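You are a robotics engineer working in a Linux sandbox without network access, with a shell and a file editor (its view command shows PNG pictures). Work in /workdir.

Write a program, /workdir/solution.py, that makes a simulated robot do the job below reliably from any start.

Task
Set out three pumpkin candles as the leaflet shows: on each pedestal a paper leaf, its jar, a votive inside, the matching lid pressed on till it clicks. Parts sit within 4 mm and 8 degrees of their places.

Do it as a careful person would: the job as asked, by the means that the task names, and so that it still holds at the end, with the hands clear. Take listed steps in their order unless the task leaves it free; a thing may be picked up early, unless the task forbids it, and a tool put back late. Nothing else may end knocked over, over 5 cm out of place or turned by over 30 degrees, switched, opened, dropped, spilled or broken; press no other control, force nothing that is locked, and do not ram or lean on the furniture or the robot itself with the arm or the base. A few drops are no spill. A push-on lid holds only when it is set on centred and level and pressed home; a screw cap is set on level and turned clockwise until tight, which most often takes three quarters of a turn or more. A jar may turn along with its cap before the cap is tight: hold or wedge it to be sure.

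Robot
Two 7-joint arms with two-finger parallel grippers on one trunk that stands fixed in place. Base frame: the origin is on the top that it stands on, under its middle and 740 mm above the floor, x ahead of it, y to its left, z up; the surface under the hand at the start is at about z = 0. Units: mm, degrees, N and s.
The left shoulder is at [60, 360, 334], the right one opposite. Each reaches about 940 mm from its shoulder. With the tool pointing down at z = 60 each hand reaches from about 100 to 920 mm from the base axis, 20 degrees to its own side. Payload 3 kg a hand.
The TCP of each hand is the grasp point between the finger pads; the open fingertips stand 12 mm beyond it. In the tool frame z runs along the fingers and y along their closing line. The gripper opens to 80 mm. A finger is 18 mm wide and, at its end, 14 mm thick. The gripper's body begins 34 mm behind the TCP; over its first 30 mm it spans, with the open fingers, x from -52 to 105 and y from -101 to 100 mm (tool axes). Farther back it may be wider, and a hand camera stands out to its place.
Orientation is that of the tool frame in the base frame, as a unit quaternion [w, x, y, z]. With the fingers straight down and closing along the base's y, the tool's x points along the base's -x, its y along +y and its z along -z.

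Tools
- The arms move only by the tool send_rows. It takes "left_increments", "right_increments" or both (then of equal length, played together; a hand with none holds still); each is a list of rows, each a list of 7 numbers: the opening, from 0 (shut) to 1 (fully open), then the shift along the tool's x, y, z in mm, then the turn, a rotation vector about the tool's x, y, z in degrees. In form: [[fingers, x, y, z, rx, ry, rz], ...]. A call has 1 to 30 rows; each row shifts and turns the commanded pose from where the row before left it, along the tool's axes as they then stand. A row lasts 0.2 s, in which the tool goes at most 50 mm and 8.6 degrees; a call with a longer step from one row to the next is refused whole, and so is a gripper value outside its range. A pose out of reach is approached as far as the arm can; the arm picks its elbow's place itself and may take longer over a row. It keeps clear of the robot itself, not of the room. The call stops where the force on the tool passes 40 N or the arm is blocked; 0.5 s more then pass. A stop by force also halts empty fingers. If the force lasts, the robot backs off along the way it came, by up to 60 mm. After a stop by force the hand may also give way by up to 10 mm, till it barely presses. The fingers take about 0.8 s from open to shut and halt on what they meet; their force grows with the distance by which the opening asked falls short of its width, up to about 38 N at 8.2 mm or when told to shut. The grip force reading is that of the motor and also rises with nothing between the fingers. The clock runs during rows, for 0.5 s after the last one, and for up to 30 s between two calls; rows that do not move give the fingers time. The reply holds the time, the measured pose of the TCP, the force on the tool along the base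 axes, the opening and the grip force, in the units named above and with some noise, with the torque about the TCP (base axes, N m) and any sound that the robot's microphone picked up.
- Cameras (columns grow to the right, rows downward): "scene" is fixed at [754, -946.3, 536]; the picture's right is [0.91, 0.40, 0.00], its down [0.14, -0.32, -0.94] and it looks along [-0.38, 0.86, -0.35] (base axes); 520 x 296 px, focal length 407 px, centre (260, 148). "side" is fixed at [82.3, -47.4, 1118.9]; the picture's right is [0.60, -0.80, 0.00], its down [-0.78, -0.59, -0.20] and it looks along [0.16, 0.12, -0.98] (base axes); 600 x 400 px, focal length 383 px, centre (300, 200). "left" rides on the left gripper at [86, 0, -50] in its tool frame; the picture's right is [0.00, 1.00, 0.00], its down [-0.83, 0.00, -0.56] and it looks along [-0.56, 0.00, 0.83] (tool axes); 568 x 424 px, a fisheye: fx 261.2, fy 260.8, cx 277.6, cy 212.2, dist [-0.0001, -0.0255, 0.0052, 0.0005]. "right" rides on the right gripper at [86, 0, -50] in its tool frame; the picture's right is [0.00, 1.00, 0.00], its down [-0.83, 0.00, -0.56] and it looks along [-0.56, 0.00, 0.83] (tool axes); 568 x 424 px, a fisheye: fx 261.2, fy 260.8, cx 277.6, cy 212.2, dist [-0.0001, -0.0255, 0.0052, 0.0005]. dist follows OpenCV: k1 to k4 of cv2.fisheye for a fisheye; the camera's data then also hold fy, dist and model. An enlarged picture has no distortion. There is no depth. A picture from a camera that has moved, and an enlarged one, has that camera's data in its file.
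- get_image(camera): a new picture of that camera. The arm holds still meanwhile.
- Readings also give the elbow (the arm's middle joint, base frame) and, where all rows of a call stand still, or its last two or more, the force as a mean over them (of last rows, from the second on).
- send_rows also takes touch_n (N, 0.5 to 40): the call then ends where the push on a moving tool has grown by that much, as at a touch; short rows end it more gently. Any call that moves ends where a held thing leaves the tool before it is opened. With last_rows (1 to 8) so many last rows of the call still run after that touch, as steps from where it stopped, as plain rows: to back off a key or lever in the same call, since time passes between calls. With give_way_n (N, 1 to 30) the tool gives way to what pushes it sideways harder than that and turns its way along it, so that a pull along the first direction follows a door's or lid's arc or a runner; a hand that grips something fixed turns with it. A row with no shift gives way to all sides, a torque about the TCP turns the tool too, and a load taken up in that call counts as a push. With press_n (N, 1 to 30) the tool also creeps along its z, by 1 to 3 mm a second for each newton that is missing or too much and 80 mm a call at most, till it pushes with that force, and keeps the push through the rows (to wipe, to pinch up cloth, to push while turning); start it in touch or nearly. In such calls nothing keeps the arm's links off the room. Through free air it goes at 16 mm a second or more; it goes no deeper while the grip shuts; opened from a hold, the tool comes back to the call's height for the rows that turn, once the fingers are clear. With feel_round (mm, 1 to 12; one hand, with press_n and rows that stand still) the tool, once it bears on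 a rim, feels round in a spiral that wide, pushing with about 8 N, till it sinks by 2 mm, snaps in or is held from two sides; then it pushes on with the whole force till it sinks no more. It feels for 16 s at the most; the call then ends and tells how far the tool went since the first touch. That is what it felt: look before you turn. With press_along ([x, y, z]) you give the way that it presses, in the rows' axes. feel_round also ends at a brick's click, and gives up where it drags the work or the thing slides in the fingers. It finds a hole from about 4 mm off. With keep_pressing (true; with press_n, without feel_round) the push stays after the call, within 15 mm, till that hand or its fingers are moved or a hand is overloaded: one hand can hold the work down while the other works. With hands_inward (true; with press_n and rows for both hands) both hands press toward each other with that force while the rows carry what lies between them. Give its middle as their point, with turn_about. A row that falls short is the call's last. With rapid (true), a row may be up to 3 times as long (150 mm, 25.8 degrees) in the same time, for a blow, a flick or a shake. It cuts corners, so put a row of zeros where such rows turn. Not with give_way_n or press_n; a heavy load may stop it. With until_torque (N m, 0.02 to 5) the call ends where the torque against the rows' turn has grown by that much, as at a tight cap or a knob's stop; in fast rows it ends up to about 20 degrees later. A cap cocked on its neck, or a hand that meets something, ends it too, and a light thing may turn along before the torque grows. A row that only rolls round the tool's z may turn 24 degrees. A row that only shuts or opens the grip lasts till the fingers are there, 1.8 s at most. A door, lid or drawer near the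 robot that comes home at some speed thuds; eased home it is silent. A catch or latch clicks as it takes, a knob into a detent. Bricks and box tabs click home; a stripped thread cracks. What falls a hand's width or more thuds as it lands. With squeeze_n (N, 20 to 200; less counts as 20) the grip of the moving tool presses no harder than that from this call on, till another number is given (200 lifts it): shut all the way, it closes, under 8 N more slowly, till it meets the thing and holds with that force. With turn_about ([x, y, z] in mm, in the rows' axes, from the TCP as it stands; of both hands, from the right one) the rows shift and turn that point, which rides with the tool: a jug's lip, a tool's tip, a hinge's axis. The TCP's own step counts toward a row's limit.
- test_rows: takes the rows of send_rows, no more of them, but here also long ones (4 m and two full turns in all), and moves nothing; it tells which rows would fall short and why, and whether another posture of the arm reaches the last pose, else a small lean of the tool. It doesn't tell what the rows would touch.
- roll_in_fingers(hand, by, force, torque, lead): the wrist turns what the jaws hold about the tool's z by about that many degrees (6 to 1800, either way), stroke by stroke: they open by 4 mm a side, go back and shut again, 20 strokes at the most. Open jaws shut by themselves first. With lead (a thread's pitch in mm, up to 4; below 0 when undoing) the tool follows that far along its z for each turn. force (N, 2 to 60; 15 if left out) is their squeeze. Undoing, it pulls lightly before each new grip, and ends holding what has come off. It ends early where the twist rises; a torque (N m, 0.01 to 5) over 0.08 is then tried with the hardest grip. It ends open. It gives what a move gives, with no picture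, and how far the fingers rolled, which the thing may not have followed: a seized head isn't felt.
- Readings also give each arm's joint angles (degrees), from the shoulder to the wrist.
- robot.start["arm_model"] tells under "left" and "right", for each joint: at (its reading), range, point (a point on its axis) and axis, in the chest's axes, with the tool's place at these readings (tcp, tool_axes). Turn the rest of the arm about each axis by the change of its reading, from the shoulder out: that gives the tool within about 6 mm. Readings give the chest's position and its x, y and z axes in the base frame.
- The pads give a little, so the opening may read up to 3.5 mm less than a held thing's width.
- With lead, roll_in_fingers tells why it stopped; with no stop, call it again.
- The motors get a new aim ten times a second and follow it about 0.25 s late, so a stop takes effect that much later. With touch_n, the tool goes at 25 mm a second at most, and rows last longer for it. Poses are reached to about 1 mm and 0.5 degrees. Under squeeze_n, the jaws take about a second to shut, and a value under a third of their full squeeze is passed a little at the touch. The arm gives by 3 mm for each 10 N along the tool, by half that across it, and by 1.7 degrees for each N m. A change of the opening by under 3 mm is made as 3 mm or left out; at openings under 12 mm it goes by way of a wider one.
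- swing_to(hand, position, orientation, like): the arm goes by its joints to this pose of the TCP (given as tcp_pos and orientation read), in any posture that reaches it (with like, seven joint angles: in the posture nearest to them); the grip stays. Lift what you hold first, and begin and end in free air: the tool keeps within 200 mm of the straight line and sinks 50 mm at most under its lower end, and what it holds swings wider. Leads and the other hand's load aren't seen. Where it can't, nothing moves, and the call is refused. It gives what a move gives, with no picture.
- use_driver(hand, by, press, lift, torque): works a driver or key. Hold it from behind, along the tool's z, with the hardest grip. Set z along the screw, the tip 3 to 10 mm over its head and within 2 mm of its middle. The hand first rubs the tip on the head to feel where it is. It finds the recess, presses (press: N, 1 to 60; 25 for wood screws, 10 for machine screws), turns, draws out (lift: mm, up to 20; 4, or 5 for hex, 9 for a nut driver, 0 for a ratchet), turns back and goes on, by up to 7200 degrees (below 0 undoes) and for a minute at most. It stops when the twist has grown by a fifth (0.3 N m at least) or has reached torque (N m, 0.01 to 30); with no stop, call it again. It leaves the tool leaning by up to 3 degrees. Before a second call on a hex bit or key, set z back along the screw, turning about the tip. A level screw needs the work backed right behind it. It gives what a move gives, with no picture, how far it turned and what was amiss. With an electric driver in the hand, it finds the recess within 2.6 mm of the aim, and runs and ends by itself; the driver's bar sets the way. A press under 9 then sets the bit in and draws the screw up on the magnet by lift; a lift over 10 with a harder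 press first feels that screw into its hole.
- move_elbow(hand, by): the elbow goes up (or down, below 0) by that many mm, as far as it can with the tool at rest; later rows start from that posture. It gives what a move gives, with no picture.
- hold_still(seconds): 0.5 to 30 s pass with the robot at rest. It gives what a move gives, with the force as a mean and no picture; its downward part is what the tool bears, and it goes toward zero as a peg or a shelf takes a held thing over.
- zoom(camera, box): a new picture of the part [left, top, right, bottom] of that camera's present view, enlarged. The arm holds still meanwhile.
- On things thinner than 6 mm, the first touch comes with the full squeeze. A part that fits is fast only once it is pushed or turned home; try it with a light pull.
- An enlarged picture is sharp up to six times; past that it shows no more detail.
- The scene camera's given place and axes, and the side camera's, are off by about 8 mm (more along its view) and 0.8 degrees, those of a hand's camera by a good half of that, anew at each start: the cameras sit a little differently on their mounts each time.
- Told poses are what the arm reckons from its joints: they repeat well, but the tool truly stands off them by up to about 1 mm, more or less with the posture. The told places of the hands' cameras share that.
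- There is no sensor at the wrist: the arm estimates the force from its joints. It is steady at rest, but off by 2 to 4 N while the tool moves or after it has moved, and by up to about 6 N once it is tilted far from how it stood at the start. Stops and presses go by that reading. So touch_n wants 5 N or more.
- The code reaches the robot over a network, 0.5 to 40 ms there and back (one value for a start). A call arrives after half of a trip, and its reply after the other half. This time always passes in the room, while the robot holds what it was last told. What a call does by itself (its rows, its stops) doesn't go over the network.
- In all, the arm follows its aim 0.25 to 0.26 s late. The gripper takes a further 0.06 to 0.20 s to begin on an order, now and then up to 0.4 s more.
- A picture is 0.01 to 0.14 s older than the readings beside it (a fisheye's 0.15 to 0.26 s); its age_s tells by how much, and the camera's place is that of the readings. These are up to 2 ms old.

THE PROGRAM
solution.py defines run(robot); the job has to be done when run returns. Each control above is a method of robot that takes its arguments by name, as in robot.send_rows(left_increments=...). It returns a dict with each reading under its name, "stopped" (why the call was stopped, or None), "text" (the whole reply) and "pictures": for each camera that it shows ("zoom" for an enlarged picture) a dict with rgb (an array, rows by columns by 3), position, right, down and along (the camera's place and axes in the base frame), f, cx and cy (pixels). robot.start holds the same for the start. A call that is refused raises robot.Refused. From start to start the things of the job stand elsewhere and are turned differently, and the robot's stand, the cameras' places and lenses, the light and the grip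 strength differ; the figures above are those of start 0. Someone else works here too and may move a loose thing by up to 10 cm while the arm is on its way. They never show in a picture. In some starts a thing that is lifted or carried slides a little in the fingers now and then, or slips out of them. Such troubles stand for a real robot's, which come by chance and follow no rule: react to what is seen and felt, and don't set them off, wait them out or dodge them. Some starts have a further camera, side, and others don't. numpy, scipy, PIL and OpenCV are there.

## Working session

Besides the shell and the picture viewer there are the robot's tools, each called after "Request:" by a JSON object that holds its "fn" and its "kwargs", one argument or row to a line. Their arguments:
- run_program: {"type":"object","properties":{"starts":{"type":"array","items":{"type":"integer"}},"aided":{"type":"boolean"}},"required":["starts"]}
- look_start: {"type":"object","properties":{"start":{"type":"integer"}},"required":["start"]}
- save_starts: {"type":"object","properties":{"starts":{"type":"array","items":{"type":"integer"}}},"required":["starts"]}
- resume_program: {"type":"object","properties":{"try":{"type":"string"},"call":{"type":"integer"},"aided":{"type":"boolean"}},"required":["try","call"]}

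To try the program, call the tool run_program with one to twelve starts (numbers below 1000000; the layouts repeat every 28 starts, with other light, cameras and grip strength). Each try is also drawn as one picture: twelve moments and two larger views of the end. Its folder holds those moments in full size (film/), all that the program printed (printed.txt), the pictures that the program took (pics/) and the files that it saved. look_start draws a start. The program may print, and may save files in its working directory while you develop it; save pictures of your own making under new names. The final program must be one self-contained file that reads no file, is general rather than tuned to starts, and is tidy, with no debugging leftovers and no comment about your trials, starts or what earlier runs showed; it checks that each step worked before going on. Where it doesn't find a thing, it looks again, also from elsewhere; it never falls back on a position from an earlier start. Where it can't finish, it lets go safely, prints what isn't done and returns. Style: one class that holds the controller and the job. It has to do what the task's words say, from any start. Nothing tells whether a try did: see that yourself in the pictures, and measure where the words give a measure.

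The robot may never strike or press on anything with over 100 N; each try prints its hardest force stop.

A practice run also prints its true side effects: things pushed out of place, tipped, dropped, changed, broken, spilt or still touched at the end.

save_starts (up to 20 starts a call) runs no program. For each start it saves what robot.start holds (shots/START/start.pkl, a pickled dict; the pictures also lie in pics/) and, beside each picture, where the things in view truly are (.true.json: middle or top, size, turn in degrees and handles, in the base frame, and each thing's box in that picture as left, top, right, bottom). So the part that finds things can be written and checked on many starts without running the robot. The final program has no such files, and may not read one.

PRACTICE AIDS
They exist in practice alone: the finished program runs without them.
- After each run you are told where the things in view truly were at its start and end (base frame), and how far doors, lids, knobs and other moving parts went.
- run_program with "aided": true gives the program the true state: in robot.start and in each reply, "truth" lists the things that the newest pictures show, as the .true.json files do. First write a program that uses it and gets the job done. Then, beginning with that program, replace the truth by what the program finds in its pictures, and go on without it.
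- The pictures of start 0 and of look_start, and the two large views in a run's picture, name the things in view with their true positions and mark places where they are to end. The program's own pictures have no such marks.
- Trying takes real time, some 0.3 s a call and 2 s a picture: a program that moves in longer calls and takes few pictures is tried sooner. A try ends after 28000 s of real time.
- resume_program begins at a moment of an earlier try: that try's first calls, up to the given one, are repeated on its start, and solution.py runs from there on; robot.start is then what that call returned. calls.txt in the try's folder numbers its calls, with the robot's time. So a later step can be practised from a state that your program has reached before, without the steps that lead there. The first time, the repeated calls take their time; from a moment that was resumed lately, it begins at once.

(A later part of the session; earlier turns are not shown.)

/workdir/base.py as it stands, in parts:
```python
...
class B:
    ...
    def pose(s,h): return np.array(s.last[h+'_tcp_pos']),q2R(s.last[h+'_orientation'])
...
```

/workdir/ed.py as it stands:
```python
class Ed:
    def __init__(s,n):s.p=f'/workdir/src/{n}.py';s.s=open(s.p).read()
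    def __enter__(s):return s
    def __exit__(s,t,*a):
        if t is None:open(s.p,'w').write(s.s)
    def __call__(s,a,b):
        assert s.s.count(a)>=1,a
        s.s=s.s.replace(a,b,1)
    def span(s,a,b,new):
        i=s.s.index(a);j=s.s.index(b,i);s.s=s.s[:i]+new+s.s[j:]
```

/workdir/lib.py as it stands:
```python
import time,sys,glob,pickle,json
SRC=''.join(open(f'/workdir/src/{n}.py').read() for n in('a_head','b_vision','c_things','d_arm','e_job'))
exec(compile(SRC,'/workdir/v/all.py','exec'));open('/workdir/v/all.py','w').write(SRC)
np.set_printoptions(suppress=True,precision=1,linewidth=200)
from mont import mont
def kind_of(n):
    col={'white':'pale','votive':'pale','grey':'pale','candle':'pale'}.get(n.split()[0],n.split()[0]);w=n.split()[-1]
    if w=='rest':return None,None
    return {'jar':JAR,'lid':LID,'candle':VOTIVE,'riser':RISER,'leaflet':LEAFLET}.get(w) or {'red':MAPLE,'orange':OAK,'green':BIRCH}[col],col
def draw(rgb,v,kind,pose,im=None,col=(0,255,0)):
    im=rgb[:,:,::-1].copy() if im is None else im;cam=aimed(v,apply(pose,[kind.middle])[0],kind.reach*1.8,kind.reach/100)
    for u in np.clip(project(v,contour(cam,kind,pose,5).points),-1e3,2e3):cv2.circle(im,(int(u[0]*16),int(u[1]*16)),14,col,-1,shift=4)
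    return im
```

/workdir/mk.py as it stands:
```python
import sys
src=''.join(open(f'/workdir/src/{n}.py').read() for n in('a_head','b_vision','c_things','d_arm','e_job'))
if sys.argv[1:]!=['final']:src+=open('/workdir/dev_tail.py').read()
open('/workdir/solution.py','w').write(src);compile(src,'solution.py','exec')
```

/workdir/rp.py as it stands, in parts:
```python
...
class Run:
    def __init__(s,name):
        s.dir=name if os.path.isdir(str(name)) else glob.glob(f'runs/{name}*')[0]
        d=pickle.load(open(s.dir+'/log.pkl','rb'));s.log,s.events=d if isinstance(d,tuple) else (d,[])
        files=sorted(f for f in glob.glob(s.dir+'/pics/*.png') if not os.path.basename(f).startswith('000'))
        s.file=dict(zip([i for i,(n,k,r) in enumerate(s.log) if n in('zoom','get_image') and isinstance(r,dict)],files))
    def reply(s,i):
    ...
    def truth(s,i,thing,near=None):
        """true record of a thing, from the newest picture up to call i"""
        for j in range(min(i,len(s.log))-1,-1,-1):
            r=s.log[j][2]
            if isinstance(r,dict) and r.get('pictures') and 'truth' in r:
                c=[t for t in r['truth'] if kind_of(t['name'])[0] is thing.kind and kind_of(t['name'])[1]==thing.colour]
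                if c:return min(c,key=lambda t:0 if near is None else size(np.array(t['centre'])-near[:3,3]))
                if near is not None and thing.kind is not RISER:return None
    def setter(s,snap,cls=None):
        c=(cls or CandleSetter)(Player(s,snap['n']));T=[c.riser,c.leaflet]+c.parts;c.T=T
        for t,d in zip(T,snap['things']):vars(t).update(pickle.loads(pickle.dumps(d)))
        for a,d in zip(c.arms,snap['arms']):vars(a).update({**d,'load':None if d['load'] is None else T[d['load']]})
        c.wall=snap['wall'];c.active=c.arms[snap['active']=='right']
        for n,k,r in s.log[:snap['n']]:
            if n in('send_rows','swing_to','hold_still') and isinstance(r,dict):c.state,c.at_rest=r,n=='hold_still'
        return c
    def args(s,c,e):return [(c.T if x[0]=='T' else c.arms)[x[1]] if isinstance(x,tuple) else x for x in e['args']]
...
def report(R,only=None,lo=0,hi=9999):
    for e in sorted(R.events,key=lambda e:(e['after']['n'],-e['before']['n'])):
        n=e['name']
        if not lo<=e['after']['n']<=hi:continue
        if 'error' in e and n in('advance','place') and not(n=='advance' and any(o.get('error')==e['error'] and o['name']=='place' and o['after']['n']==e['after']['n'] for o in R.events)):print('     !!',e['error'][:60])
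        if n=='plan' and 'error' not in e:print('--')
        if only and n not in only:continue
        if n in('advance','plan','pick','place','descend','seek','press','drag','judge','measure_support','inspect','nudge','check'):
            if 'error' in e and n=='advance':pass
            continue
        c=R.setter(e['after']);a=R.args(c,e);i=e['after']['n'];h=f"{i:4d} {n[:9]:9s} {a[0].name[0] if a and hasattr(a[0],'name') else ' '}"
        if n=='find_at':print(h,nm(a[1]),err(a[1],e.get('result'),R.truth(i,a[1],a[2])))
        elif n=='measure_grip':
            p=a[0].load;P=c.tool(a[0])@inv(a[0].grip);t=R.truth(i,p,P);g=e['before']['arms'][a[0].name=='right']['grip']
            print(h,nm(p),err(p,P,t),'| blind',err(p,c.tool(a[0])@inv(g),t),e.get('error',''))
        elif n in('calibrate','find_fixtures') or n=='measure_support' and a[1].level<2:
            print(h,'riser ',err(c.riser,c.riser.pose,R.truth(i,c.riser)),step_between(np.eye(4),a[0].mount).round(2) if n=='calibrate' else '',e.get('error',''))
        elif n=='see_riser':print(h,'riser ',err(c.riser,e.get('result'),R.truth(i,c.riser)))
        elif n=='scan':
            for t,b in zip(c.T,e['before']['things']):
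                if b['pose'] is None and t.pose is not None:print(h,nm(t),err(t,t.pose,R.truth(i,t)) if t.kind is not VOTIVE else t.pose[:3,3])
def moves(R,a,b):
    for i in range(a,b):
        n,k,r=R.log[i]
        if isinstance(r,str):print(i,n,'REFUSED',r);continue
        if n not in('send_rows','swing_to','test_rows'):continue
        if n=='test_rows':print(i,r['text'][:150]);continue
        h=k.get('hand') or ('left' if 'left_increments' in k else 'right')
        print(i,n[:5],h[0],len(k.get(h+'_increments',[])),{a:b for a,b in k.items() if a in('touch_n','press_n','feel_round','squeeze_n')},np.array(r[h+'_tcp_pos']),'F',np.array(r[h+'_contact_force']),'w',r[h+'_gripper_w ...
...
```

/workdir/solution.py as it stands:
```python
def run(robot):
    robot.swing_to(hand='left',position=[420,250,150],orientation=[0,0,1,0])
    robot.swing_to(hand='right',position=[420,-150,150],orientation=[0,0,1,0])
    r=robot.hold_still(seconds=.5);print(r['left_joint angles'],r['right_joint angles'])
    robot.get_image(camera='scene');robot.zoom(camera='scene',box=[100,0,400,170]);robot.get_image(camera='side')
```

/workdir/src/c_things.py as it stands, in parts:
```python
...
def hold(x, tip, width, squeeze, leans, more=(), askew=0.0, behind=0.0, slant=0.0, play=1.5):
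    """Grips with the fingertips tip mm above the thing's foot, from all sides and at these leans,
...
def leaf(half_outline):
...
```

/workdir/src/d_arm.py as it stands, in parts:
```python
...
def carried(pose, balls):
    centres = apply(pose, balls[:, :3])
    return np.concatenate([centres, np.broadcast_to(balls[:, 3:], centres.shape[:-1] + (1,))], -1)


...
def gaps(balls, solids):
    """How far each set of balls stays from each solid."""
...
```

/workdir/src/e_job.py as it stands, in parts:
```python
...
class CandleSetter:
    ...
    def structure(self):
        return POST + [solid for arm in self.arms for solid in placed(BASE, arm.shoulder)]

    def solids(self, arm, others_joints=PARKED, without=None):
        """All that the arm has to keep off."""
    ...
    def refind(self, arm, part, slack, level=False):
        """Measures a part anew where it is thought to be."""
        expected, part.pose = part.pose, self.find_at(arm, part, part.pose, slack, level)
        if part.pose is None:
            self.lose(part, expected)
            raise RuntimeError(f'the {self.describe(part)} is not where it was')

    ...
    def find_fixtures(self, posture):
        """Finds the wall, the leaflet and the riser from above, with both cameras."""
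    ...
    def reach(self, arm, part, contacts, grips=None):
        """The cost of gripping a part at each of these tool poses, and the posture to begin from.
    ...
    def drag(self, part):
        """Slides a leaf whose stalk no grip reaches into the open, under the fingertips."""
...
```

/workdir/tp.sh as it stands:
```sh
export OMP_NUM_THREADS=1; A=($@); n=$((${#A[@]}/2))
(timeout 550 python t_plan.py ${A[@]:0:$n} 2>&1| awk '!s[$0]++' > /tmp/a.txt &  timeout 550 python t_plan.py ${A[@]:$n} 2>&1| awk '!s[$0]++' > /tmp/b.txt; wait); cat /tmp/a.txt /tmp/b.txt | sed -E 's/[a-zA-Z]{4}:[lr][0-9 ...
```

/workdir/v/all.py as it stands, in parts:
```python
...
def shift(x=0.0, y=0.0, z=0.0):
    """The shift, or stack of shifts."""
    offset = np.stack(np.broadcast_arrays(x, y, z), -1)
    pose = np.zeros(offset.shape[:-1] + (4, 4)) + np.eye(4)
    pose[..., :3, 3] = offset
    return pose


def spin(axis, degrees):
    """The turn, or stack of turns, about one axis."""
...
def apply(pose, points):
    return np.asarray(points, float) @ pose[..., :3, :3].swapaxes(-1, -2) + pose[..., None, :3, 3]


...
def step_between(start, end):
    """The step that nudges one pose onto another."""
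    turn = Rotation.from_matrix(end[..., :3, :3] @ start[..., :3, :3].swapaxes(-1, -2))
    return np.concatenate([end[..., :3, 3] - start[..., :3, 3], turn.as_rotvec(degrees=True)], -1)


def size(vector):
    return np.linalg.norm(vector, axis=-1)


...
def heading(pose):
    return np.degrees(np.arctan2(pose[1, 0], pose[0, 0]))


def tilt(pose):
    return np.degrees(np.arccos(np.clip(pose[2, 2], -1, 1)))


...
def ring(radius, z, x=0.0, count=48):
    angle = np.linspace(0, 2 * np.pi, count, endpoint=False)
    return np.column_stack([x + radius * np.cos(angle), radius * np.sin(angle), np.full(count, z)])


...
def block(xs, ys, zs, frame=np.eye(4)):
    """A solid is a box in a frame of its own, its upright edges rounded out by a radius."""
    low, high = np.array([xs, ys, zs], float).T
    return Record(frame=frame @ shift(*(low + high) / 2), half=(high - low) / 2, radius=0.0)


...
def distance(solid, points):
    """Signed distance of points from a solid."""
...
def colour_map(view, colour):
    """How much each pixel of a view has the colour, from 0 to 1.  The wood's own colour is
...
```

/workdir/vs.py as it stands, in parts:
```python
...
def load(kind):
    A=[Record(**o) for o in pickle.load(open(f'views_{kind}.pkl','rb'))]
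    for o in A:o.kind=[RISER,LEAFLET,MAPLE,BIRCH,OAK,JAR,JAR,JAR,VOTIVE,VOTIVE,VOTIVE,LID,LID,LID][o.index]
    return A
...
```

View /workdir/v/a.png

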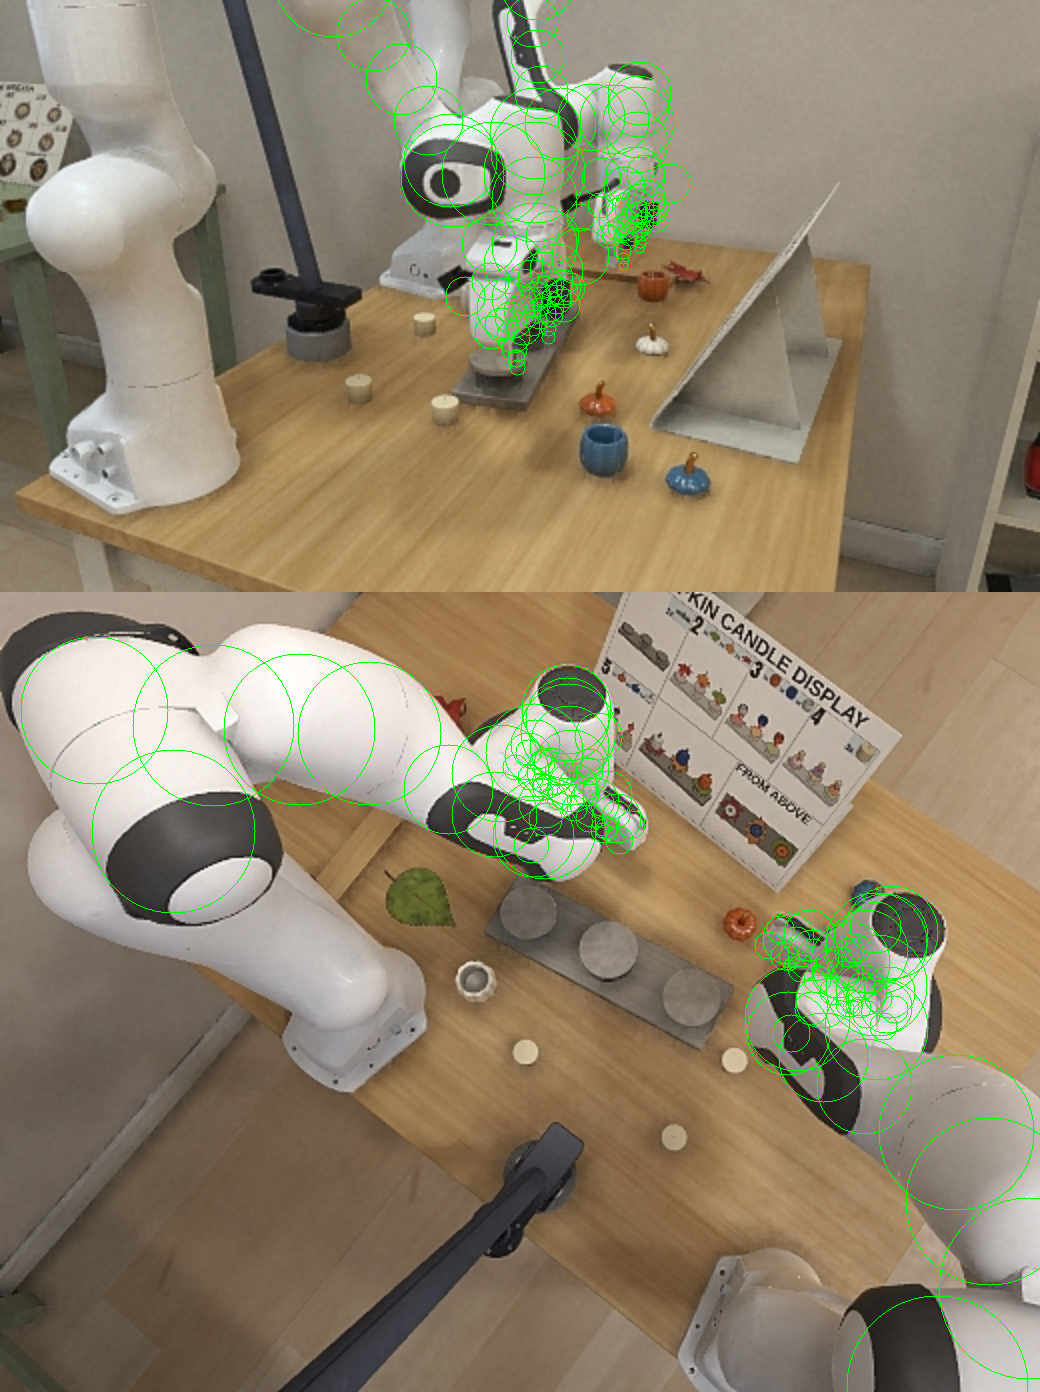

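```bash
cd /workdir; cat > t_lf3.py <<'E'
from rp import *
class C(CandleSetter):
    def travel(c,arm,posture):
        R=c.robot.run;n=c.robot.n
        while R.log[n][0] not in('get_image','zoom'):
            if R.log[n][0] in('send_rows','swing_to','hold_still') and isinstance(R.log[n][2],dict):c.state=R.log[n][2]
            n+=1
        c.robot.n=n;c.at_rest=True
    def find_large(c,thing,views,poses):
        if thing.kind is RISER:return
        c.views=views;super().find_large(thing,views,poses)
for d in sorted(glob.glob('runs/01[0457]*')):
  try:
    R=Run(d);e=[e for e in R.events if e['name']=='find_fixtures'][0];f=[e for e in R.events if e['name']=='calibrate'][-1]
    c=R.setter(e['before'],C);c.find_fixtures(SURVEYING);t=R.truth(e['after']['n'],c.leaflet);T=shift(*t['centre'][:2])@spin(Z,t['yaw'])
    E=lambda p:step_between(np.eye(4),inv(T)@p)[[0,1,5]]
    old=e['after']['things'][1]['pose']
    for v,a in zip(c.views,f['after']['arms']):v.pose=v.told@a['mount'];v.open[:]=v.open
    H=[colour_map(v,'pale') for v in c.views]
    print(d[5:],E(old),E(c.leaflet.pose),flush=True)
  except Exception as x:print(d,repr(x))
E
python t_lf3.py
```

```text
runs/010_start28 FileNotFoundError(2, 'No such file or directory')
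runs/010_start31 FileNotFoundError(2, 'No such file or directory')
runs/010_start34 FileNotFoundError(2, 'No such file or directory')
runs/010_start35 FileNotFoundError(2, 'No such file or directory')
runs/010_start37 FileNotFoundError(2, 'No such file or directory')
runs/010_start39 FileNotFoundError(2, 'No such file or directory')
runs/010_start40 FileNotFoundError(2, 'No such file or directory')
runs/010_start43 FileNotFoundError(2, 'No such file or directory')
runs/010_start45 FileNotFoundError(2, 'No such file or directory')
runs/010_start48 FileNotFoundError(2, 'No such file or directory')
runs/010_start51 FileNotFoundError(2, 'No such file or directory')
runs/010_start54 FileNotFoundError(2, 'No such file or directory')
014_start103 [  1.7 -10.4   3.4] [-0.7 -1.2 -0.1]
014_start106 [ 2.7  2.4 -0.7] [ 1.6  0.9 -0.6]
014_start108 [-0.9  1.4  1.6] [-0.1  0.4 -0.6]
014_start85 [-0.8 -3.4 -0.1] [ 1.6 -5.1 -0.4]
014_start88 [14.5 -2.  -0.1] [14.5 -0.   0. ]
014_start89 [-0.8 -5.5  2.3] [-1.1  1.   3.4]
014_start93 [ 3.4 -3.1  0.4] [ 8.9 -4.6  0.2]
014_start99 [ 1.9 -5.3  3.6] [-1.6  2.4  0.1]
015_start108 [-0.8  1.6  1.6] [4.9 1.9 0.8]
015_start32 [-8.3  3.2  2.1] [1.3 0.6 0.2]
015_start43 [-2.2 -5.5  1.1] [ 5.3 -9.   0.4]
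015_start47 [ 8.3 -3.1  0.1] [8.4 4.3 0. ]
015_start50 [-0.7 -1.9 -0.6] [-0.1 -3.3 -1.1]
015_start52 [ 1.8 -4.6  2.5] [ 1.6  0.8 -0.5]
017_start116 [-6.4 -4.   0.6] [-4.6 -4.4  0.6]
017_start122 [ 0.7 -5.5  0.2] [-0.1 -5.8  2.3]
017_start131 [  4.1 -11.5   3.3] [ 0.3 -2.7  0.1]
017_start135 [-3.2 -0.4 -1.7] [-3.9  3.5  0.5]
017_start32 [-8.2  3.2  2.1] [-6.7  4.8  1.3]
017_start47 [ 8.  -3.   0.1] [8.4 3.8 0.1]
```

```bash
cd /workdir; python - <<'E'
from rp import *
for nme in('017_start122','013_start66','014_start85','014_start106','015_start50','013_start79','017_start135'):
    R=Run(nme)
    for e in R.events:
        if e['name']=='drag':
            a,b=e['before']['n'],e['after']['n'];k=e['args'][0][1];P=e['before']['things'][k]['pose'];Q=e['after']['things'][k]['pose']
            print(nme,a,b,k,P[:3,3],round(heading(P)),round(tilt(P)),'->',None if Q is None else (Q[:3,3],round(heading(Q)),round(tilt(Q))),e.get('error'),[R.file[i] for i in range(a,b) if i in R.file])
            if nme=='017_start122':moves(R,a,b)
E
for s in 10 1 22 23 27; do python - <<E
import json,glob
for f in glob.glob('/workdir/shots/$s/pics/000_*.true.json'):
    for t in json.load(open(f))['things']:
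        if 'leaf ' in t['name']+' ' or 'riser' in t['name']: print($s,t['name'],t['centre'],t['yaw'],t['tilt'],t['size'])
E
done | sort -u
```

```text
017_start122 103 117 4 [ 55.7 198.6   9.7] -120 12 -> (array([101.2, 161.5,  11.6]), -120, 12) None ['runs/017_start122/pics/129_zoom.png', 'runs/017_start122/pics/138_zoom.png']
103 send_ r 1 {} [ 342.7 -230.6  210.8] F [-1.1  0.  -0.8] w 31.7  
104 swing r 0 {} [ 424.2 -176.6  220.6] F [-0.2  0.  -1.3] w 31.7  
105 swing r 0 {} [419.3 -45.4 239.7] F [-1.3  0.8 -0.7] w 31.7  
106 swing r 0 {} [ 61.8 176.  114.4] F [-2.6 -0.1 -0.9] w 31.7  
109 every row is in reach
110 send_ r 3 {'touch_n': 12} [ 54.3 198.4  60. ] F [-1.6  0.  -2.4] w 31.7  
111 send_ r 2 {'touch_n': 8} [ 53.7 198.7  37.7] F [-1.6  0.2 -1.1] w 31.7  
112 send_ r 8 {'touch_n': 6} [ 53.8 198.3  26.8] F [-2.2  0.6 -0.5] w 31.7 stopped in row 6 (right hand): the force on the tool changed by as much as was asked; the commanded pose now lies on the row's line, as far along as the tool got 
113 send_ r 12 {'press_n': 7} [ 98.  160.9  26.9] F [-3.7  2.7  5.8] w 31.7  
114 send_ r 6 {} [108.2 135.9 107.6] F [ 0.   2.  -2.4] w 31.7  
013_start66 102 116 4 [ 53.2 195.9  10.3] -120 11 -> (array([101.3, 162.4,  12.3]), -119, 12) None ['runs/013_start66/pics/128_zoom.png', 'runs/013_start66/pics/137_zoom.png']
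014_start85 103 115 4 [227.6 407.1   3.3] -8 1 -> (array([270.1, 414.5,   2. ]), 0, 0) None ['runs/014_start85/pics/127_zoom.png', 'runs/014_start85/pics/137_zoom.png']
014_start106 102 118 4 [187.9 483.7  11.8] 65 16 -> None the orange leaf is not where it was ['runs/014_start106/pics/130_zoom.png', 'runs/014_start106/pics/139_left.png']
015_start50 104 119 4 [186.4 480.5  11.2] 65 16 -> None the orange leaf is not where it was ['runs/015_start50/pics/130_zoom.png', 'runs/015_start50/pics/140_left.png']
013_start79 154 160 4 [ 79.8 194.    1.3] -77 0 -> (array([ 78.9, 191. ,   1.6]), -77, 0) the way down is not clear ['runs/013_start79/pics/186_zoom.png']
013_start79 160 174 4 [ 78.9 191.    1.6] -77 0 -> (array([ 89.3, 143.4,   1.2]), -77, 0) None ['runs/013_start79/pics/193_zoom.png', 'runs/013_start79/pics/202_right.png']
017_start135 113 119 4 [ 79.5 191.1   0. ] -77 0 -> (array([ 80.4, 191.5,   0. ]), -77, 0) the way down is not clear ['runs/017_start135/pics/140_zoom.png']
017_start135 119 124 4 [ 80.4 191.5   0. ] -77 0 -> (array([ 80.2, 191.7,   0. ]), -77, 0) the way down is not clear ['runs/017_start135/pics/146_zoom.png']
017_start135 124 138 4 [ 80.2 191.7   0. ] -77 0 -> None the orange leaf is not where it was ['runs/017_start135/pics/154_zoom.png', 'runs/017_start135/pics/163_right.png']
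1 green birch paper leaf [441.0, 550.0, 14.0] 156.0 0 [134.0, 96.0, 28.0]
1 grey candle riser [345.0, 130.0, 38.0] -90.0 0 [370.0, 110.0, 75.0]
1 orange oak paper leaf [227.0, 406.0, 14.0] -8.0 0 [138.0, 96.0, 28.0]
1 red maple paper leaf [662.0, 466.0, 25.0] -126.0 10 [122.0, 109.0, 28.0]
10 green birch paper leaf [250.0, 193.0, 30.0] -84.0 0 [134.0, 96.0, 28.0]
10 grey candle riser [323.0, -106.0, 38.0] -89.0 0 [370.0, 110.0, 75.0]
10 orange oak paper leaf [57.0, 200.0, 25.0] -120.0 12 [138.0, 96.0, 28.0]
10 red maple paper leaf [383.0, 204.0, 30.0] -82.0 0 [122.0, 109.0, 28.0]
22 green birch paper leaf [362.0, 418.0, 30.0] -95.0 0 [134.0, 96.0, 28.0]
22 grey candle riser [347.0, 56.0, 38.0] -89.0 0 [370.0, 110.0, 75.0]
22 leaf rest [366.0, 422.0, 8.0] -97.0 0 [50.0, 340.0, 16.0]
22 orange oak paper leaf [183.0, 479.0, 25.0] 65.0 15 [138.0, 96.0, 28.0]
22 red maple paper leaf [548.0, 463.0, 23.0] -176.0 11 [122.0, 109.0, 28.0]
23 green birch paper leaf [247.0, 306.0, 24.0] 79.0 9 [134.0, 96.0, 28.0]
23 grey candle riser [295.0, -217.0, 38.0] 95.0 0 [370.0, 110.0, 75.0]
23 orange oak paper leaf [80.0, 192.0, 14.0] -77.0 0 [138.0, 96.0, 28.0]
23 red maple paper leaf [488.0, 239.0, 28.0] -102.0 17 [122.0, 109.0, 28.0]
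27 green birch paper leaf [387.0, 526.0, 30.0] -90.0 0 [134.0, 96.0, 28.0]
27 grey candle riser [358.0, 218.0, 38.0] -86.0 0 [370.0, 110.0, 75.0]
27 orange oak paper leaf [169.0, 477.0, 14.0] 13.0 0 [138.0, 96.0, 28.0]
27 red maple paper leaf [575.0, 508.0, 27.0] -168.0 12 [122.0, 109.0, 28.0]
```

```bash
cd /workdir; bash tp.sh $(seq 0 27)
```

```text
== 0 OK    greL:l45/6+3 oraL:l45/6+5 | cpu 17 robot 286 swings 72 
== 1 OK    DRAG | cpu 16 robot 291 swings 69 
== 2 OK    whiJ:l30/6+1 | cpu 14 robot 283 swings 70 
== 3 OK    | cpu 17 robot 290 swings 68 
== 4 OK    whiJ:r95/22>> whiJ:l45/7+4 | cpu 19 robot 315 swings 77 
== 5 OK    | cpu 16 robot 264 swings 62 
== 6 OK    oraL:r30/6+2 | cpu 13 robot 273 swings 65 
== 7 OK    bluL:l31/6+4 | cpu 15 robot 275 swings 63 
== 8 OK    oraL:l30/8+5 | cpu 15 robot 277 swings 69 
== 9 OK    oraL:l15/6+1 whiL:r30/4>> | cpu 17 robot 300 swings 79 
== 10 OK    DRAG oraL:r24/4>> whiL:r59/8+7 | cpu 18 robot 307 swings 76 
== 11 OK    | cpu 14 robot 278 swings 62 
== 12 OK    | cpu 14 robot 266 swings 61 
== 13 OK    | cpu 15 robot 278 swings 66 
== 14 OK    oraL:r15/9+5 | cpu 15 robot 283 swings 66 
== 15 OK    greL:l45/4+6 oraL:l45/11+7 | cpu 16 robot 310 swings 82 
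== 16 OK    oraL:l45/9+6 | cpu 15 robot 273 swings 66 
== 17 OK    | cpu 16 robot 292 swings 67 
== 18 OK    | cpu 16 robot 261 swings 68 
== 19 OK    votV:l45/7>> redL:l0/1>> oraL:l45/6+4 whiL:r20/6+8 bluL:l26/4>> | cpu 20 robot 403 swings 116 
== 20 OK    oraJ:r24/7+2 | cpu 15 robot 270 swings 60 
== 21 OK    | cpu 16 robot 251 swings 56 
== 22 OK    DRAG oraL:l30/7+4 | cpu 18 robot 282 swings 69 
== 23 OK    DRAG | cpu 16 robot 318 swings 83 
== 24 OK    whiL:r29/8>> bluL:l15/6+1 | cpu 15 robot 289 swings 69 
== 25 OK    | cpu 14 robot 290 swings 76 
== 26 OK    | cpu 15 robot 289 swings 66 
== 27 OK    DRAG oraL:l45/6+6 | cpu 19 robot 302 swings 84 
```

```bash
cd /workdir; cat tr.py; python - <<'E'
from rp import *
seen={}
for d in sorted(glob.glob('runs/01[3457]*'))+sorted(glob.glob('runs/00[5-9]*')):
    try:R=Run(d)
    except Exception:continue
    L=int(d.split('start')[1])%28
    for n,k,r in R.log[:60]:
        if isinstance(r,dict):
            for t in r.get('truth',[]):
                if t['name']=='leaf rest':seen.setdefault(L,(t['centre'],t['yaw'],d))
for s in range(28):
    for f in glob.glob(f'shots/{s}/pics/000_*.true.json'):
        for t in json.load(open(f))['things']:
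            if t['name']=='leaf rest':seen.setdefault(s,(t['centre'],t['yaw'],'shot'))
for s in sorted(seen):print(s,seen[s])
E
```

```text
import json,glob,pickle,sys
def truth(s):
    out=[]
    for f in sorted(glob.glob(f'shots/{s}/pics/*.true.json')):
        for t in json.load(open(f))['things']:
            if not any(o['name']==t['name'] and o['centre']==t['centre'] for o in out): out.append(t)
    return sorted(out,key=lambda t:t['name'].split()[::-1])
if __name__=='__main__':
  for s in map(int,sys.argv[1:]):
    d=pickle.load(open(f'shots/{s}/start.pkl','rb'))
    print('==',s,list(d['pictures']),d['left_tcp_pos'],d['right_tcp_pos'],d['chest position'])
    print('; '.join(f"{t['name'].split()[0][:3]}{t['name'].split()[-1][:4]} {[int(c) for c in t['centre']]} y{int(t['yaw'])}"+(f" T{t['tilt']}" if t['tilt'] else '')+(f" {t['size']}" if 'riser' in t['name'] and t['size']!=[370,110,75] else '') for t in truth(s)))
1 ([460.0, 457.0, 8.0], -88.0, 'runs/014_start85')
3 ([471.0, 477.0, 8.0], -95.0, 'shot')
4 ([308.0, 535.0, 8.0], -96.0, 'runs/013_start60')
5 ([281.0, 518.0, 8.0], -100.0, 'runs/014_start89')
7 ([382.0, 238.0, 8.0], -83.0, 'shot')
9 ([331.0, 600.0, 8.0], -98.0, 'runs/014_start93')
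10 ([253.0, 198.0, 8.0], -86.0, 'runs/013_start66')
11 ([460.0, 394.0, 8.0], -97.0, 'shot')
12 ([423.0, 505.0, 8.0], -102.0, 'shot')
13 ([395.0, 596.0, 8.0], -104.0, 'shot')
15 ([235.0, 579.0, 8.0], -86.0, 'runs/014_start99')
19 ([329.0, 539.0, 8.0], -80.0, 'runs/013_start75')
20 ([427.0, 478.0, 8.0], -92.0, 'shot')
22 ([366.0, 422.0, 8.0], -97.0, 'runs/014_start106')
23 ([309.0, 239.0, 8.0], -93.0, 'runs/013_start79')
24 ([315.0, 514.0, 8.0], -104.0, 'runs/014_start108')
26 ([461.0, 504.0, 8.0], -95.0, 'shot')
```

```bash
cd /workdir; cat > t_drag.py <<'E'
from rp import *
for nme in('017_start122','014_start85','015_start50','017_start135'):
    R=Run(nme);e=[e for e in R.events if e['name']=='drag'][0];c=R.setter(e['before']);p=R.args(c,e)[0]
    rest=next(t for n,k,r in R.log if isinstance(r,dict) for t in r.get('truth',[]) if t['name']=='leaf rest')
    print(nme,p.pose[:3,3],heading(p.pose),'uphill',-p.pose[:2,2].round(2)*10,rest['centre'],rest['yaw'],'stalk',(p.pose@p.kind.hold.grips[0])[:3,3])
    B=block((-25,25),(-170,170),(0,16),shift(*rest['centre'][:2])@spin(Z,rest['yaw']))
    G=p.kind.hold.grips
    def cost(P):return min((c.reach(a,p,P@G,G)[0]+p.kind.hold.sets[0].cost).min() for a in c.arms)
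    blade=p.kind.layers[-1][0]
    for d in(15,30,45,60):
        o=[]
        for a in range(0,360,30):
            P=shift(d*np.cos(np.radians(a)),d*np.sin(np.radians(a)))@p.pose;pts=apply(P,blade)
            hit=np.min([distance(s,pts).min() for s in c.structure()[3:]]);o.append(f"{min(cost(P),99):3.0f}"+('b' if hit<0 else ' ')+('r' if distance(B,pts).min()<-1 else ' '))
        print(d,' '.join(o))
    print('turn',[f"{a}:{min(cost(p.pose@spin(Z,a)),99):.0f}" for a in(-90,-60,-40,-20,20,40,60,90)])
E
python t_drag.py
```

```text
017_start122 [ 55.7 198.6   9.7] -119.94717342790793 uphill [2.  0.1] [253.0, 198.0, 8.0] -86.0 stalk [ 84.7 256.6  38.5]
15  99 r  99    99    99b   99b   99    99    99    99    13    12    13  
30  14 r  99 r  99 r  99b   99b   99b   99    15    11    11    11    12  
45  11 r  99 r  99br  99b   99b   99b   99    14    11     8     6 r  11  
60   9    99 r  99br  99b   99b   99b   99     8    14     9     6 r   7 r
turn ['-90:2', '-60:4', '-40:10', '-20:15', '20:99', '40:99', '60:99', '90:15']
014_start85 [227.6 407.1   3.3] -8.011507952162706 uphill [ 0.1 -0.1] [460.0, 457.0, 8.0] -88.0 stalk [160.5 416.7  24.6]
15   7 r   7 r   7     9    99    99    99    99    99    99    99     7  
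30   6 r   6 r   6 r   7 r  13    99    99    99    99    99     9     6  
45   5 r   5 r   6 r   7 r  13    99    99    99    99    99    99     6 r
60   4 r   4 r   5 r   6 r  10    99    99b   99b   99    99    99     7  
turn ['-90:3', '-60:5', '-40:9', '-20:9', '20:99', '40:99', '60:11', '90:12']
015_start50 [186.4 480.5  11.2] 65.04086554234343 uphill [ 2.6 -0.7] [366.0, 422.0, 8.0] -97.0 stalk [152.2 420.9  28.9]
15   9     7     7     9    99    99    99    99    99    99    99    99  
30   6 r   6 r   6     6     9    99    99    99    99    99    99     8  
45   6 r   5 r   5     6     7    99    99    99    99    99    99     7  
60   6 r   5 r   6     8     7    99    99    99b   99b   99    99 r   7 r
turn ['-90:14', '-60:12', '-40:99', '-20:99', '20:10', '40:9', '60:8', '90:5']
017_start135 [ 79.5 191.1   0. ] -76.64072612627591 uphill [-0. -0.] [309.0, 239.0, 8.0] -93.0 stalk [ 63.9 256.8  22. ]
15  99    99    99    99    99    99    99    99    99    99    99    99  
30  99    99 r  99    99b   99b   99    99    99     8     8     8     7  
45  99 r  99 r  99 r  99b   99b   99b   99     9     8     5     5     5  
60   8 r  99 r  99br  99b   99b   99b   99    13    14     6     3     3  
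turn ['-90:4', '-60:10', '-40:14', '-20:99', '20:99', '40:12', '60:12', '90:5']
```

```bash
cd /workdir; python - <<'E'
from ed import Ed
with Ed('e_job') as r:
    r.span("    def drag(self, part):","        choices = []\n        for arm in self.arms:\n            cost, begin = self.reach(arm, part, shift(z=4)",'''    def drag(self, part):
        """Slides a leaf whose stalk no grip reaches into the open, under the fingertips."""
        slide = self.way_out(part)
''')
    r('''    # ---- handling
''','''    def way_out(self, part):
        """A short slide after which a grip reaches a leaf.  It shuns the way up the leaf's slope,
        where the leaf rest would be pushed along."""
        steps = np.vstack([ring(length, 0, count=12) for length in (30, 45, 60)])
        poses, grips = shift(*steps.T) @ part.pose, part.kind.hold.sets[0]
        takes = [np.min([self.reach(arm, part, pose @ grips.grips)[0] + grips.cost for arm in self.arms])
                 for pose in poses]
        room = gaps(carried(poses, part.kind.balls), self.solids(self.active, without=part)[1:]).min(1)
        cost = np.minimum(takes, 60) + size(steps) / 2 + np.maximum(-steps @ part.pose[:3, 2], 0) - np.minimum(room, 5)
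        return shift(*steps[np.argmin(cost + self.random.uniform(0, part.tries, len(steps)))])

    # ---- handling
''')
    r('''        part.pose = slide @ part.pose
        self.refind(arm, part, 30)''','''        part.pose = shift(*slide[:3, 3] / 2) @ part.pose
        self.refind(arm, part, 35)''')
E
python - <<'E'
from rp import *
for nme in('017_start122','014_start85','015_start50','017_start135'):
    R=Run(nme);e=[e for e in R.events if e['name']=='drag'][0];c=R.setter(e['before']);p=R.args(c,e)[0];t=time.time()
    print(nme,[c.way_out(p)[:2,3] for _ in range(2)],time.time()-t)
E
python mk.py
```

```text
017_start122 [array([-15., -26.]), array([-15., -26.])] 3.820073366165161
014_start85 [array([15., 26.]), array([30.,  0.])] 4.331907749176025
015_start50 [array([ 0., 30.]), array([ 0., 30.])] 3.250420331954956
017_start135 [array([ 26., -15.]), array([ 26., -15.])] 3.3656835556030273
```

Request:
{"fn": "run_program", "kwargs": {
  "starts": [141,150,159,162,163,167],
  "aided": true
}}

```text
start 141: the program ran to its end; ended at 540 s after 418 calls; force stops 0; side effects: none; picture: runs/025_start141/film.png
truly, at the start (base frame, mm): grey candle riser middle [345.0, 130.0, 38.0], turned -90.0 degrees; red maple paper leaf middle [662.0, 466.0, 25.0], turned -126.0 degrees; white pumpkin jar middle [192.0, 102.0, 24.0], turned 104.0 degrees; votive candle middle [380.0, -149.0, 19.0], turned -17.0 degrees; orange oak paper leaf middle [227.0, 406.0, 14.0], turned -8.0 degrees; blue pumpkin jar middle [148.0, 222.0, 24.0], turned -103.0 degrees; votive candle middle [334.0, -244.0, 19.0], turned -124.0 degrees; green birch paper leaf middle [441.0, 550.0, 14.0], turned 156.0 degrees; orange pumpkin jar middle [485.0, 193.0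, 24.0], turned 49.0 degrees; votive candle middle [163.0, -28.0, 19.0], turned 150.0 degrees; white jar lid middle [652.0, -217.0, 25.0], turned 86.0 degrees; blue jar lid middle [463.0, -2.0, 25.0], turned 159.0 degrees; orange jar lid middle [499.0, -95.0, 25.0], turned 86.0 degrees; candle leaflet middle [674.0, 136.0, 133.0], turned -93.0 degrees; leaf rest middle [460.0, 457.0, 8.0], turned -88.0 degrees
truly, at the end (base frame, mm): grey candle riser middle [345.0, 130.0, 38.0], turned -90.0 degrees; red maple paper leaf middle [341.0, 266.0, 54.0], turned 165.0 degrees; white pumpkin jar middle [345.0, 266.0, 65.0], turned -162.0 degrees; votive candle middle [345.0, 266.0, 66.0], turned 15.0 degrees; orange oak paper leaf middle [345.0, 130.0, 89.0], turned -170.0 degrees; blue pumpkin jar middle [345.0, 130.0, 100.0], turned -90.0 degrees; votive candle middle [345.0, 130.0, 101.0], turned -48.0 degrees; green birch paper leaf middle [340.0, -6.0, 70.0], turned -160.0 degrees; orange pumpkin jar middle [345.0, -5.0, 81.0], turned 19.0 degrees; votive candle middle [345.0, -5.0, 82.0], turned 169.0 degrees; white jar lid middle [345.0, 267.0, 108.0], turned -90.0 degrees; blue jar lid middle [345.0, 130.0, 142.0], turned -90.0 degrees; orange jar lid middle [345.0, -5.0, 123.0], turned -90.0 degrees
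All three candles are set out.

start 150: the program ran to its end; ended at 675 s after 507 calls; force stops 0; side effects: none; picture: runs/025_start150/film.png
truly, at the start (base frame, mm): grey candle riser middle [323.0, -106.0, 38.0], turned -89.0 degrees; red maple paper leaf middle [383.0, 204.0, 30.0], turned -82.0 degrees; white pumpkin jar middle [192.0, -345.0, 24.0], turned -109.0 degrees; votive candle middle [172.0, -168.0, 19.0], turned -25.0 degrees; orange oak paper leaf middle [57.0, 200.0, 25.0], turned -120.0 degrees; blue pumpkin jar middle [145.0, -69.0, 24.0], turned -135.0 degrees; votive candle middle [530.0, -390.0, 19.0], turned 130.0 degrees; green birch paper leaf middle [250.0, 193.0, 30.0], turned -84.0 degrees; orange pumpkin jar middle [101.0, 21.0, 24.0], turned -179.0 degrees; votive candle middle [450.0, -551.0, 19.0], turned 19.0 degrees; white jar lid middle [131.0, -480.0, 25.0], turned -164.0 degrees; blue jar lid middle [333.0, -557.0, 25.0], turned -106.0 degrees; orange jar lid middle [350.0, -423.0, 25.0], turned 55.0 degrees; candle leaflet middle [679.0, -110.0, 133.0], turned -91.0 degrees
truly, at the end (base frame, mm): grey candle riser middle [323.0, -106.0, 38.0], turned -89.0 degrees; red maple paper leaf middle [318.0, 30.0, 54.0], turned 166.0 degrees; white pumpkin jar middle [321.0, 28.0, 65.0], turned -125.0 degrees; orange oak paper leaf middle [323.0, -106.0, 89.0], turned -169.0 degrees; blue pumpkin jar middle [323.0, -106.0, 100.0], turned -89.0 degrees; votive candle middle [321.0, 26.0, 66.0], turned -160.0 degrees; green birch paper leaf middle [321.0, -242.0, 70.0], turned -159.0 degrees; orange pumpkin jar middle [325.0, -242.0, 81.0], turned 129.0 degrees; votive candle middle [325.0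, -241.0, 82.0], turned 62.0 degrees; white jar lid middle [321.0, 28.0, 107.0], turned -92.0 degrees; blue jar lid middle [323.0, -106.0, 142.0], turned -88.0 degrees; orange jar lid middle [325.0, -242.0, 123.0], turned -89.0 degrees
orange leaf: the way down is not clear
orange leaf: the way down is not clear
orange leaf: the way down is not clear
orange leaf: the way down is not clear
orange leaf: the way down is not clear
orange leaf: the way down is not clear
orange leaf: the way down is not clear
All three candles are set out.

start 159: the program ran to its end; ended at 778 s after 572 calls; force stops 0; side effects: none; picture: runs/025_start159/film.png
truly, at the start (base frame, mm): grey candle riser middle [217.0, 241.0, 38.0], turned -87.0 degrees; red maple paper leaf middle [517.0, 612.0, 24.0], turned 145.0 degrees; white pumpkin jar middle [132.0, -129.0, 24.0], turned 64.0 degrees; votive candle middle [416.0, -189.0, 19.0], turned -120.0 degrees; orange oak paper leaf middle [106.0, 518.0, 22.0], turned -9.0 degrees; blue pumpkin jar middle [364.0, 301.0, 24.0], turned 113.0 degrees; votive candle middle [415.0, -53.0, 19.0], turned 84.0 degrees; green birch paper leaf middle [319.0, 585.0, 26.0], turned 96.0 degrees; orange pumpkin jar middle [62.0, 208.0, 24.0], turned 177.0 degrees; votive candle middle [79.0, 50.0, 19.0], turned -99.0 degrees; white jar lid middle [333.0, -86.0, 25.0], turned 55.0 degrees; blue jar lid middle [180.0, -234.0, 25.0], turned 137.0 degrees; orange jar lid middle [360.0, 77.0, 25.0], turned 40.0 degrees; candle leaflet middle [556.0, 217.0, 133.0], turned -89.0 degrees; leaf rest middle [329.0, 539.0, 8.0], turned -80.0 degrees
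truly, at the end (base frame, mm): grey candle riser middle [217.0, 241.0, 38.0], turned -87.0 degrees; red maple paper leaf middle [208.0, 377.0, 54.0], turned 164.0 degrees; white pumpkin jar middle [210.0, 377.0, 65.0], turned -49.0 degrees; votive candle middle [225.0, 107.0, 82.0], turned -67.0 degrees; orange oak paper leaf middle [217.0, 241.0, 89.0], turned -167.0 degrees; blue pumpkin jar middle [218.0, 242.0, 100.0], turned -122.0 degrees; votive candle middle [218.0, 242.0, 101.0], turned 140.0 degrees; green birch paper leaf middle [220.0, 105.0, 70.0], turned -157.0 degrees; orange pumpkin jar middle [225.0, 107.0, 81.0], turned 166.0 degrees; votive candle middle [211.0, 376.0, 66.0], turned 148.0 degrees; white jar lid middle [210.0, 377.0, 107.0], turned -86.0 degrees; blue jar lid middle [218.0, 242.0, 142.0], turned -85.0 degrees; orange jar lid middle [225.0, 107.0, 123.0], turned -87.0 degrees
red leaf: it sits 2.3 mm and 4 degrees off
red leaf: it sits 1.5 mm and 5 degrees off
orange leaf: the way down is not clear
orange jar: the way down is not clear
All three candles are set out.

start 162: the program ran to its end; ended at 569 s after 451 calls; force stops 0; side effects: none; picture: runs/025_start162/film.png
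truly, at the start (base frame, mm): grey candle riser middle [347.0, 56.0, 38.0], turned -89.0 degrees; red maple paper leaf middle [548.0, 463.0, 23.0], turned -176.0 degrees; white pumpkin jar middle [211.0, 14.0, 24.0], turned -26.0 degrees; votive candle middle [471.0, 62.0, 19.0], turned 88.0 degrees; orange oak paper leaf middle [183.0, 479.0, 25.0], turned 65.0 degrees; blue pumpkin jar middle [110.0, 94.0, 24.0], turned 72.0 degrees; votive candle middle [366.0, -377.0, 19.0], turned 144.0 degrees; green birch paper leaf middle [362.0, 418.0, 30.0], turned -95.0 degrees; orange pumpkin jar middle [109.0, 221.0, 24.0], turned -130.0 degrees; votive candle middle [196.0, -146.0, 19.0], turned 9.0 degrees; white jar lid middle [461.0, -185.0, 25.0], turned 108.0 degrees; blue jar lid middle [429.0, -286.0, 25.0], turned -142.0 degrees; orange jar lid middle [509.0, -53.0, 25.0], turned -5.0 degrees; candle leaflet middle [664.0, 107.0, 133.0], turned -86.0 degrees
truly, at the end (base frame, mm): grey candle riser middle [347.0, 56.0, 38.0], turned -89.0 degrees; red maple paper leaf middle [342.0, 192.0, 54.0], turned 166.0 degrees; white pumpkin jar middle [346.0, 193.0, 65.0], turned 56.0 degrees; votive candle middle [346.0, 192.0, 66.0], turned 154.0 degrees; orange oak paper leaf middle [347.0, 57.0, 89.0], turned -169.0 degrees; blue pumpkin jar middle [347.0, 56.0, 100.0], turned 20.0 degrees; votive candle middle [350.0, -78.0, 82.0], turned -155.0 degrees; green birch paper leaf middle [345.0, -80.0, 70.0], turned -159.0 degrees; orange pumpkin jar middle [350.0, -78.0, 81.0], turned -88.0 degrees; votive candle middle [347.0, 57.0, 101.0], turned 45.0 degrees; white jar lid middle [346.0, 193.0, 107.0], turned -88.0 degrees; blue jar lid middle [347.0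, 56.0, 142.0], turned -88.0 degrees; orange jar lid middle [350.0, -78.0, 123.0], turned -89.0 degrees
orange jar: the way down is not clear
votive for the white jar: it slipped out of the fingers
All three candles are set out.

start 163: the program ran to its end; ended at 589 s after 446 calls; force stops 0; side effects: none; picture: runs/025_start163/film.png
truly, at the start (base frame, mm): grey candle riser middle [295.0, -217.0, 38.0], turned 95.0 degrees; red maple paper leaf middle [488.0, 239.0, 28.0], turned -102.0 degrees; white pumpkin jar middle [462.0, -33.0, 24.0], turned -98.0 degrees; votive candle middle [503.0, -386.0, 19.0], turned 60.0 degrees; orange oak paper leaf middle [80.0, 192.0, 14.0], turned -77.0 degrees; blue pumpkin jar middle [149.0, -152.0, 24.0], turned 43.0 degrees; votive candle middle [434.0, -114.0, 19.0], turned -27.0 degrees; green birch paper leaf middle [247.0, 306.0, 24.0], turned 79.0 degrees; orange pumpkin jar middle [124.0, 13.0, 24.0], turned 154.0 degrees; votive candle middle [474.0, -186.0, 19.0], turned 136.0 degrees; white jar lid middle [378.0, -578.0, 25.0], turned 88.0 degrees; blue jar lid middle [622.0, -475.0, 25.0], turned -2.0 degrees; orange jar lid middle [401.0, -494.0, 25.0], turned -176.0 degrees; candle leaflet middle [656.0, -113.0, 133.0], turned -94.0 degrees
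truly, at the end (base frame, mm): grey candle riser middle [295.0, -217.0, 38.0], turned 95.0 degrees; red maple paper leaf middle [312.0, -354.0, 54.0], turned -11.0 degrees; white pumpkin jar middle [308.0, -352.0, 65.0], turned -155.0 degrees; votive candle middle [306.0, -352.0, 66.0], turned 128.0 degrees; orange oak paper leaf middle [295.0, -216.0, 89.0], turned 16.0 degrees; blue pumpkin jar middle [295.0, -216.0, 100.0], turned -84.0 degrees; votive candle middle [295.0, -215.0, 101.0], turned -24.0 degrees; green birch paper leaf middle [287.0, -80.0, 70.0], turned 26.0 degrees; orange pumpkin jar middle [282.0, -83.0, 81.0], turned 131.0 degrees; votive candle middle [282.0, -83.0, 82.0], turned -169.0 degrees; white jar lid middle [308.0, -352.0, 107.0], turned 96.0 degrees; blue jar lid middle [295.0, -216.0, 142.0], turned 95.0 degrees; orange jar lid middle [282.0, -83.0, 123.0], turned 96.0 degrees
orange leaf: the way down is not clear
orange leaf: the way down is not clear
orange leaf: the way down is not clear
All three candles are set out.

start 167: the program ran to its end; ended at 566 s after 440 calls; force stops 0; side effects: none; picture: runs/025_start167/film.png
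truly, at the start (base frame, mm): grey candle riser middle [358.0, 218.0, 38.0], turned -86.0 degrees; red maple paper leaf middle [574.0, 508.0, 27.0], turned -168.0 degrees; white pumpkin jar middle [218.0, -183.0, 24.0], turned 154.0 degrees; votive candle middle [223.0, 51.0, 19.0], turned 10.0 degrees; blue pumpkin jar middle [107.0, -69.0, 24.0], turned 48.0 degrees; votive candle middle [308.0, -232.0, 19.0], turned 34.0 degrees; green birch paper leaf middle [386.0, 526.0, 30.0], turned -90.0 degrees; orange pumpkin jar middle [161.0, 166.0, 24.0], turned 119.0 degrees; votive candle middle [453.0, -306.0, 19.0], turned 8.0 degrees; white jar lid middle [605.0, -119.0, 25.0], turned -133.0 degrees; blue jar lid middle [338.0, -130.0, 25.0], turned -177.0 degrees; orange jar lid middle [392.0, -25.0, 25.0], turned -95.0 degrees; candle leaflet middle [612.0, 164.0, 133.0], turned -90.0 degrees
truly, at the end (base frame, mm): grey candle riser middle [358.0, 218.0, 38.0], turned -86.0 degrees; red maple paper leaf middle [345.0, 354.0, 54.0], turned 169.0 degrees; white pumpkin jar middle [349.0, 353.0, 65.0], turned -157.0 degrees; votive candle middle [368.0, 84.0, 82.0], turned -29.0 degrees; orange oak paper leaf middle [358.0, 219.0, 89.0], turned -166.0 degrees; blue pumpkin jar middle [359.0, 219.0, 100.0], turned 59.0 degrees; votive candle middle [358.0, 219.0, 101.0], turned 153.0 degrees; green birch paper leaf middle [363.0, 81.0, 70.0], turned -156.0 degrees; orange pumpkin jar middle [368.0, 84.0, 81.0], turned 94.0 degrees; votive candle middle [350.0, 353.0, 66.0], turned -174.0 degrees; white jar lid middle [349.0, 353.0, 107.0], turned -84.0 degrees; blue jar lid middle [359.0, 219.0, 142.0], turned -84.0 degrees; orange jar lid middle [368.0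, 84.0, 123.0], turned -85.0 degrees
All three candles are set out.
```

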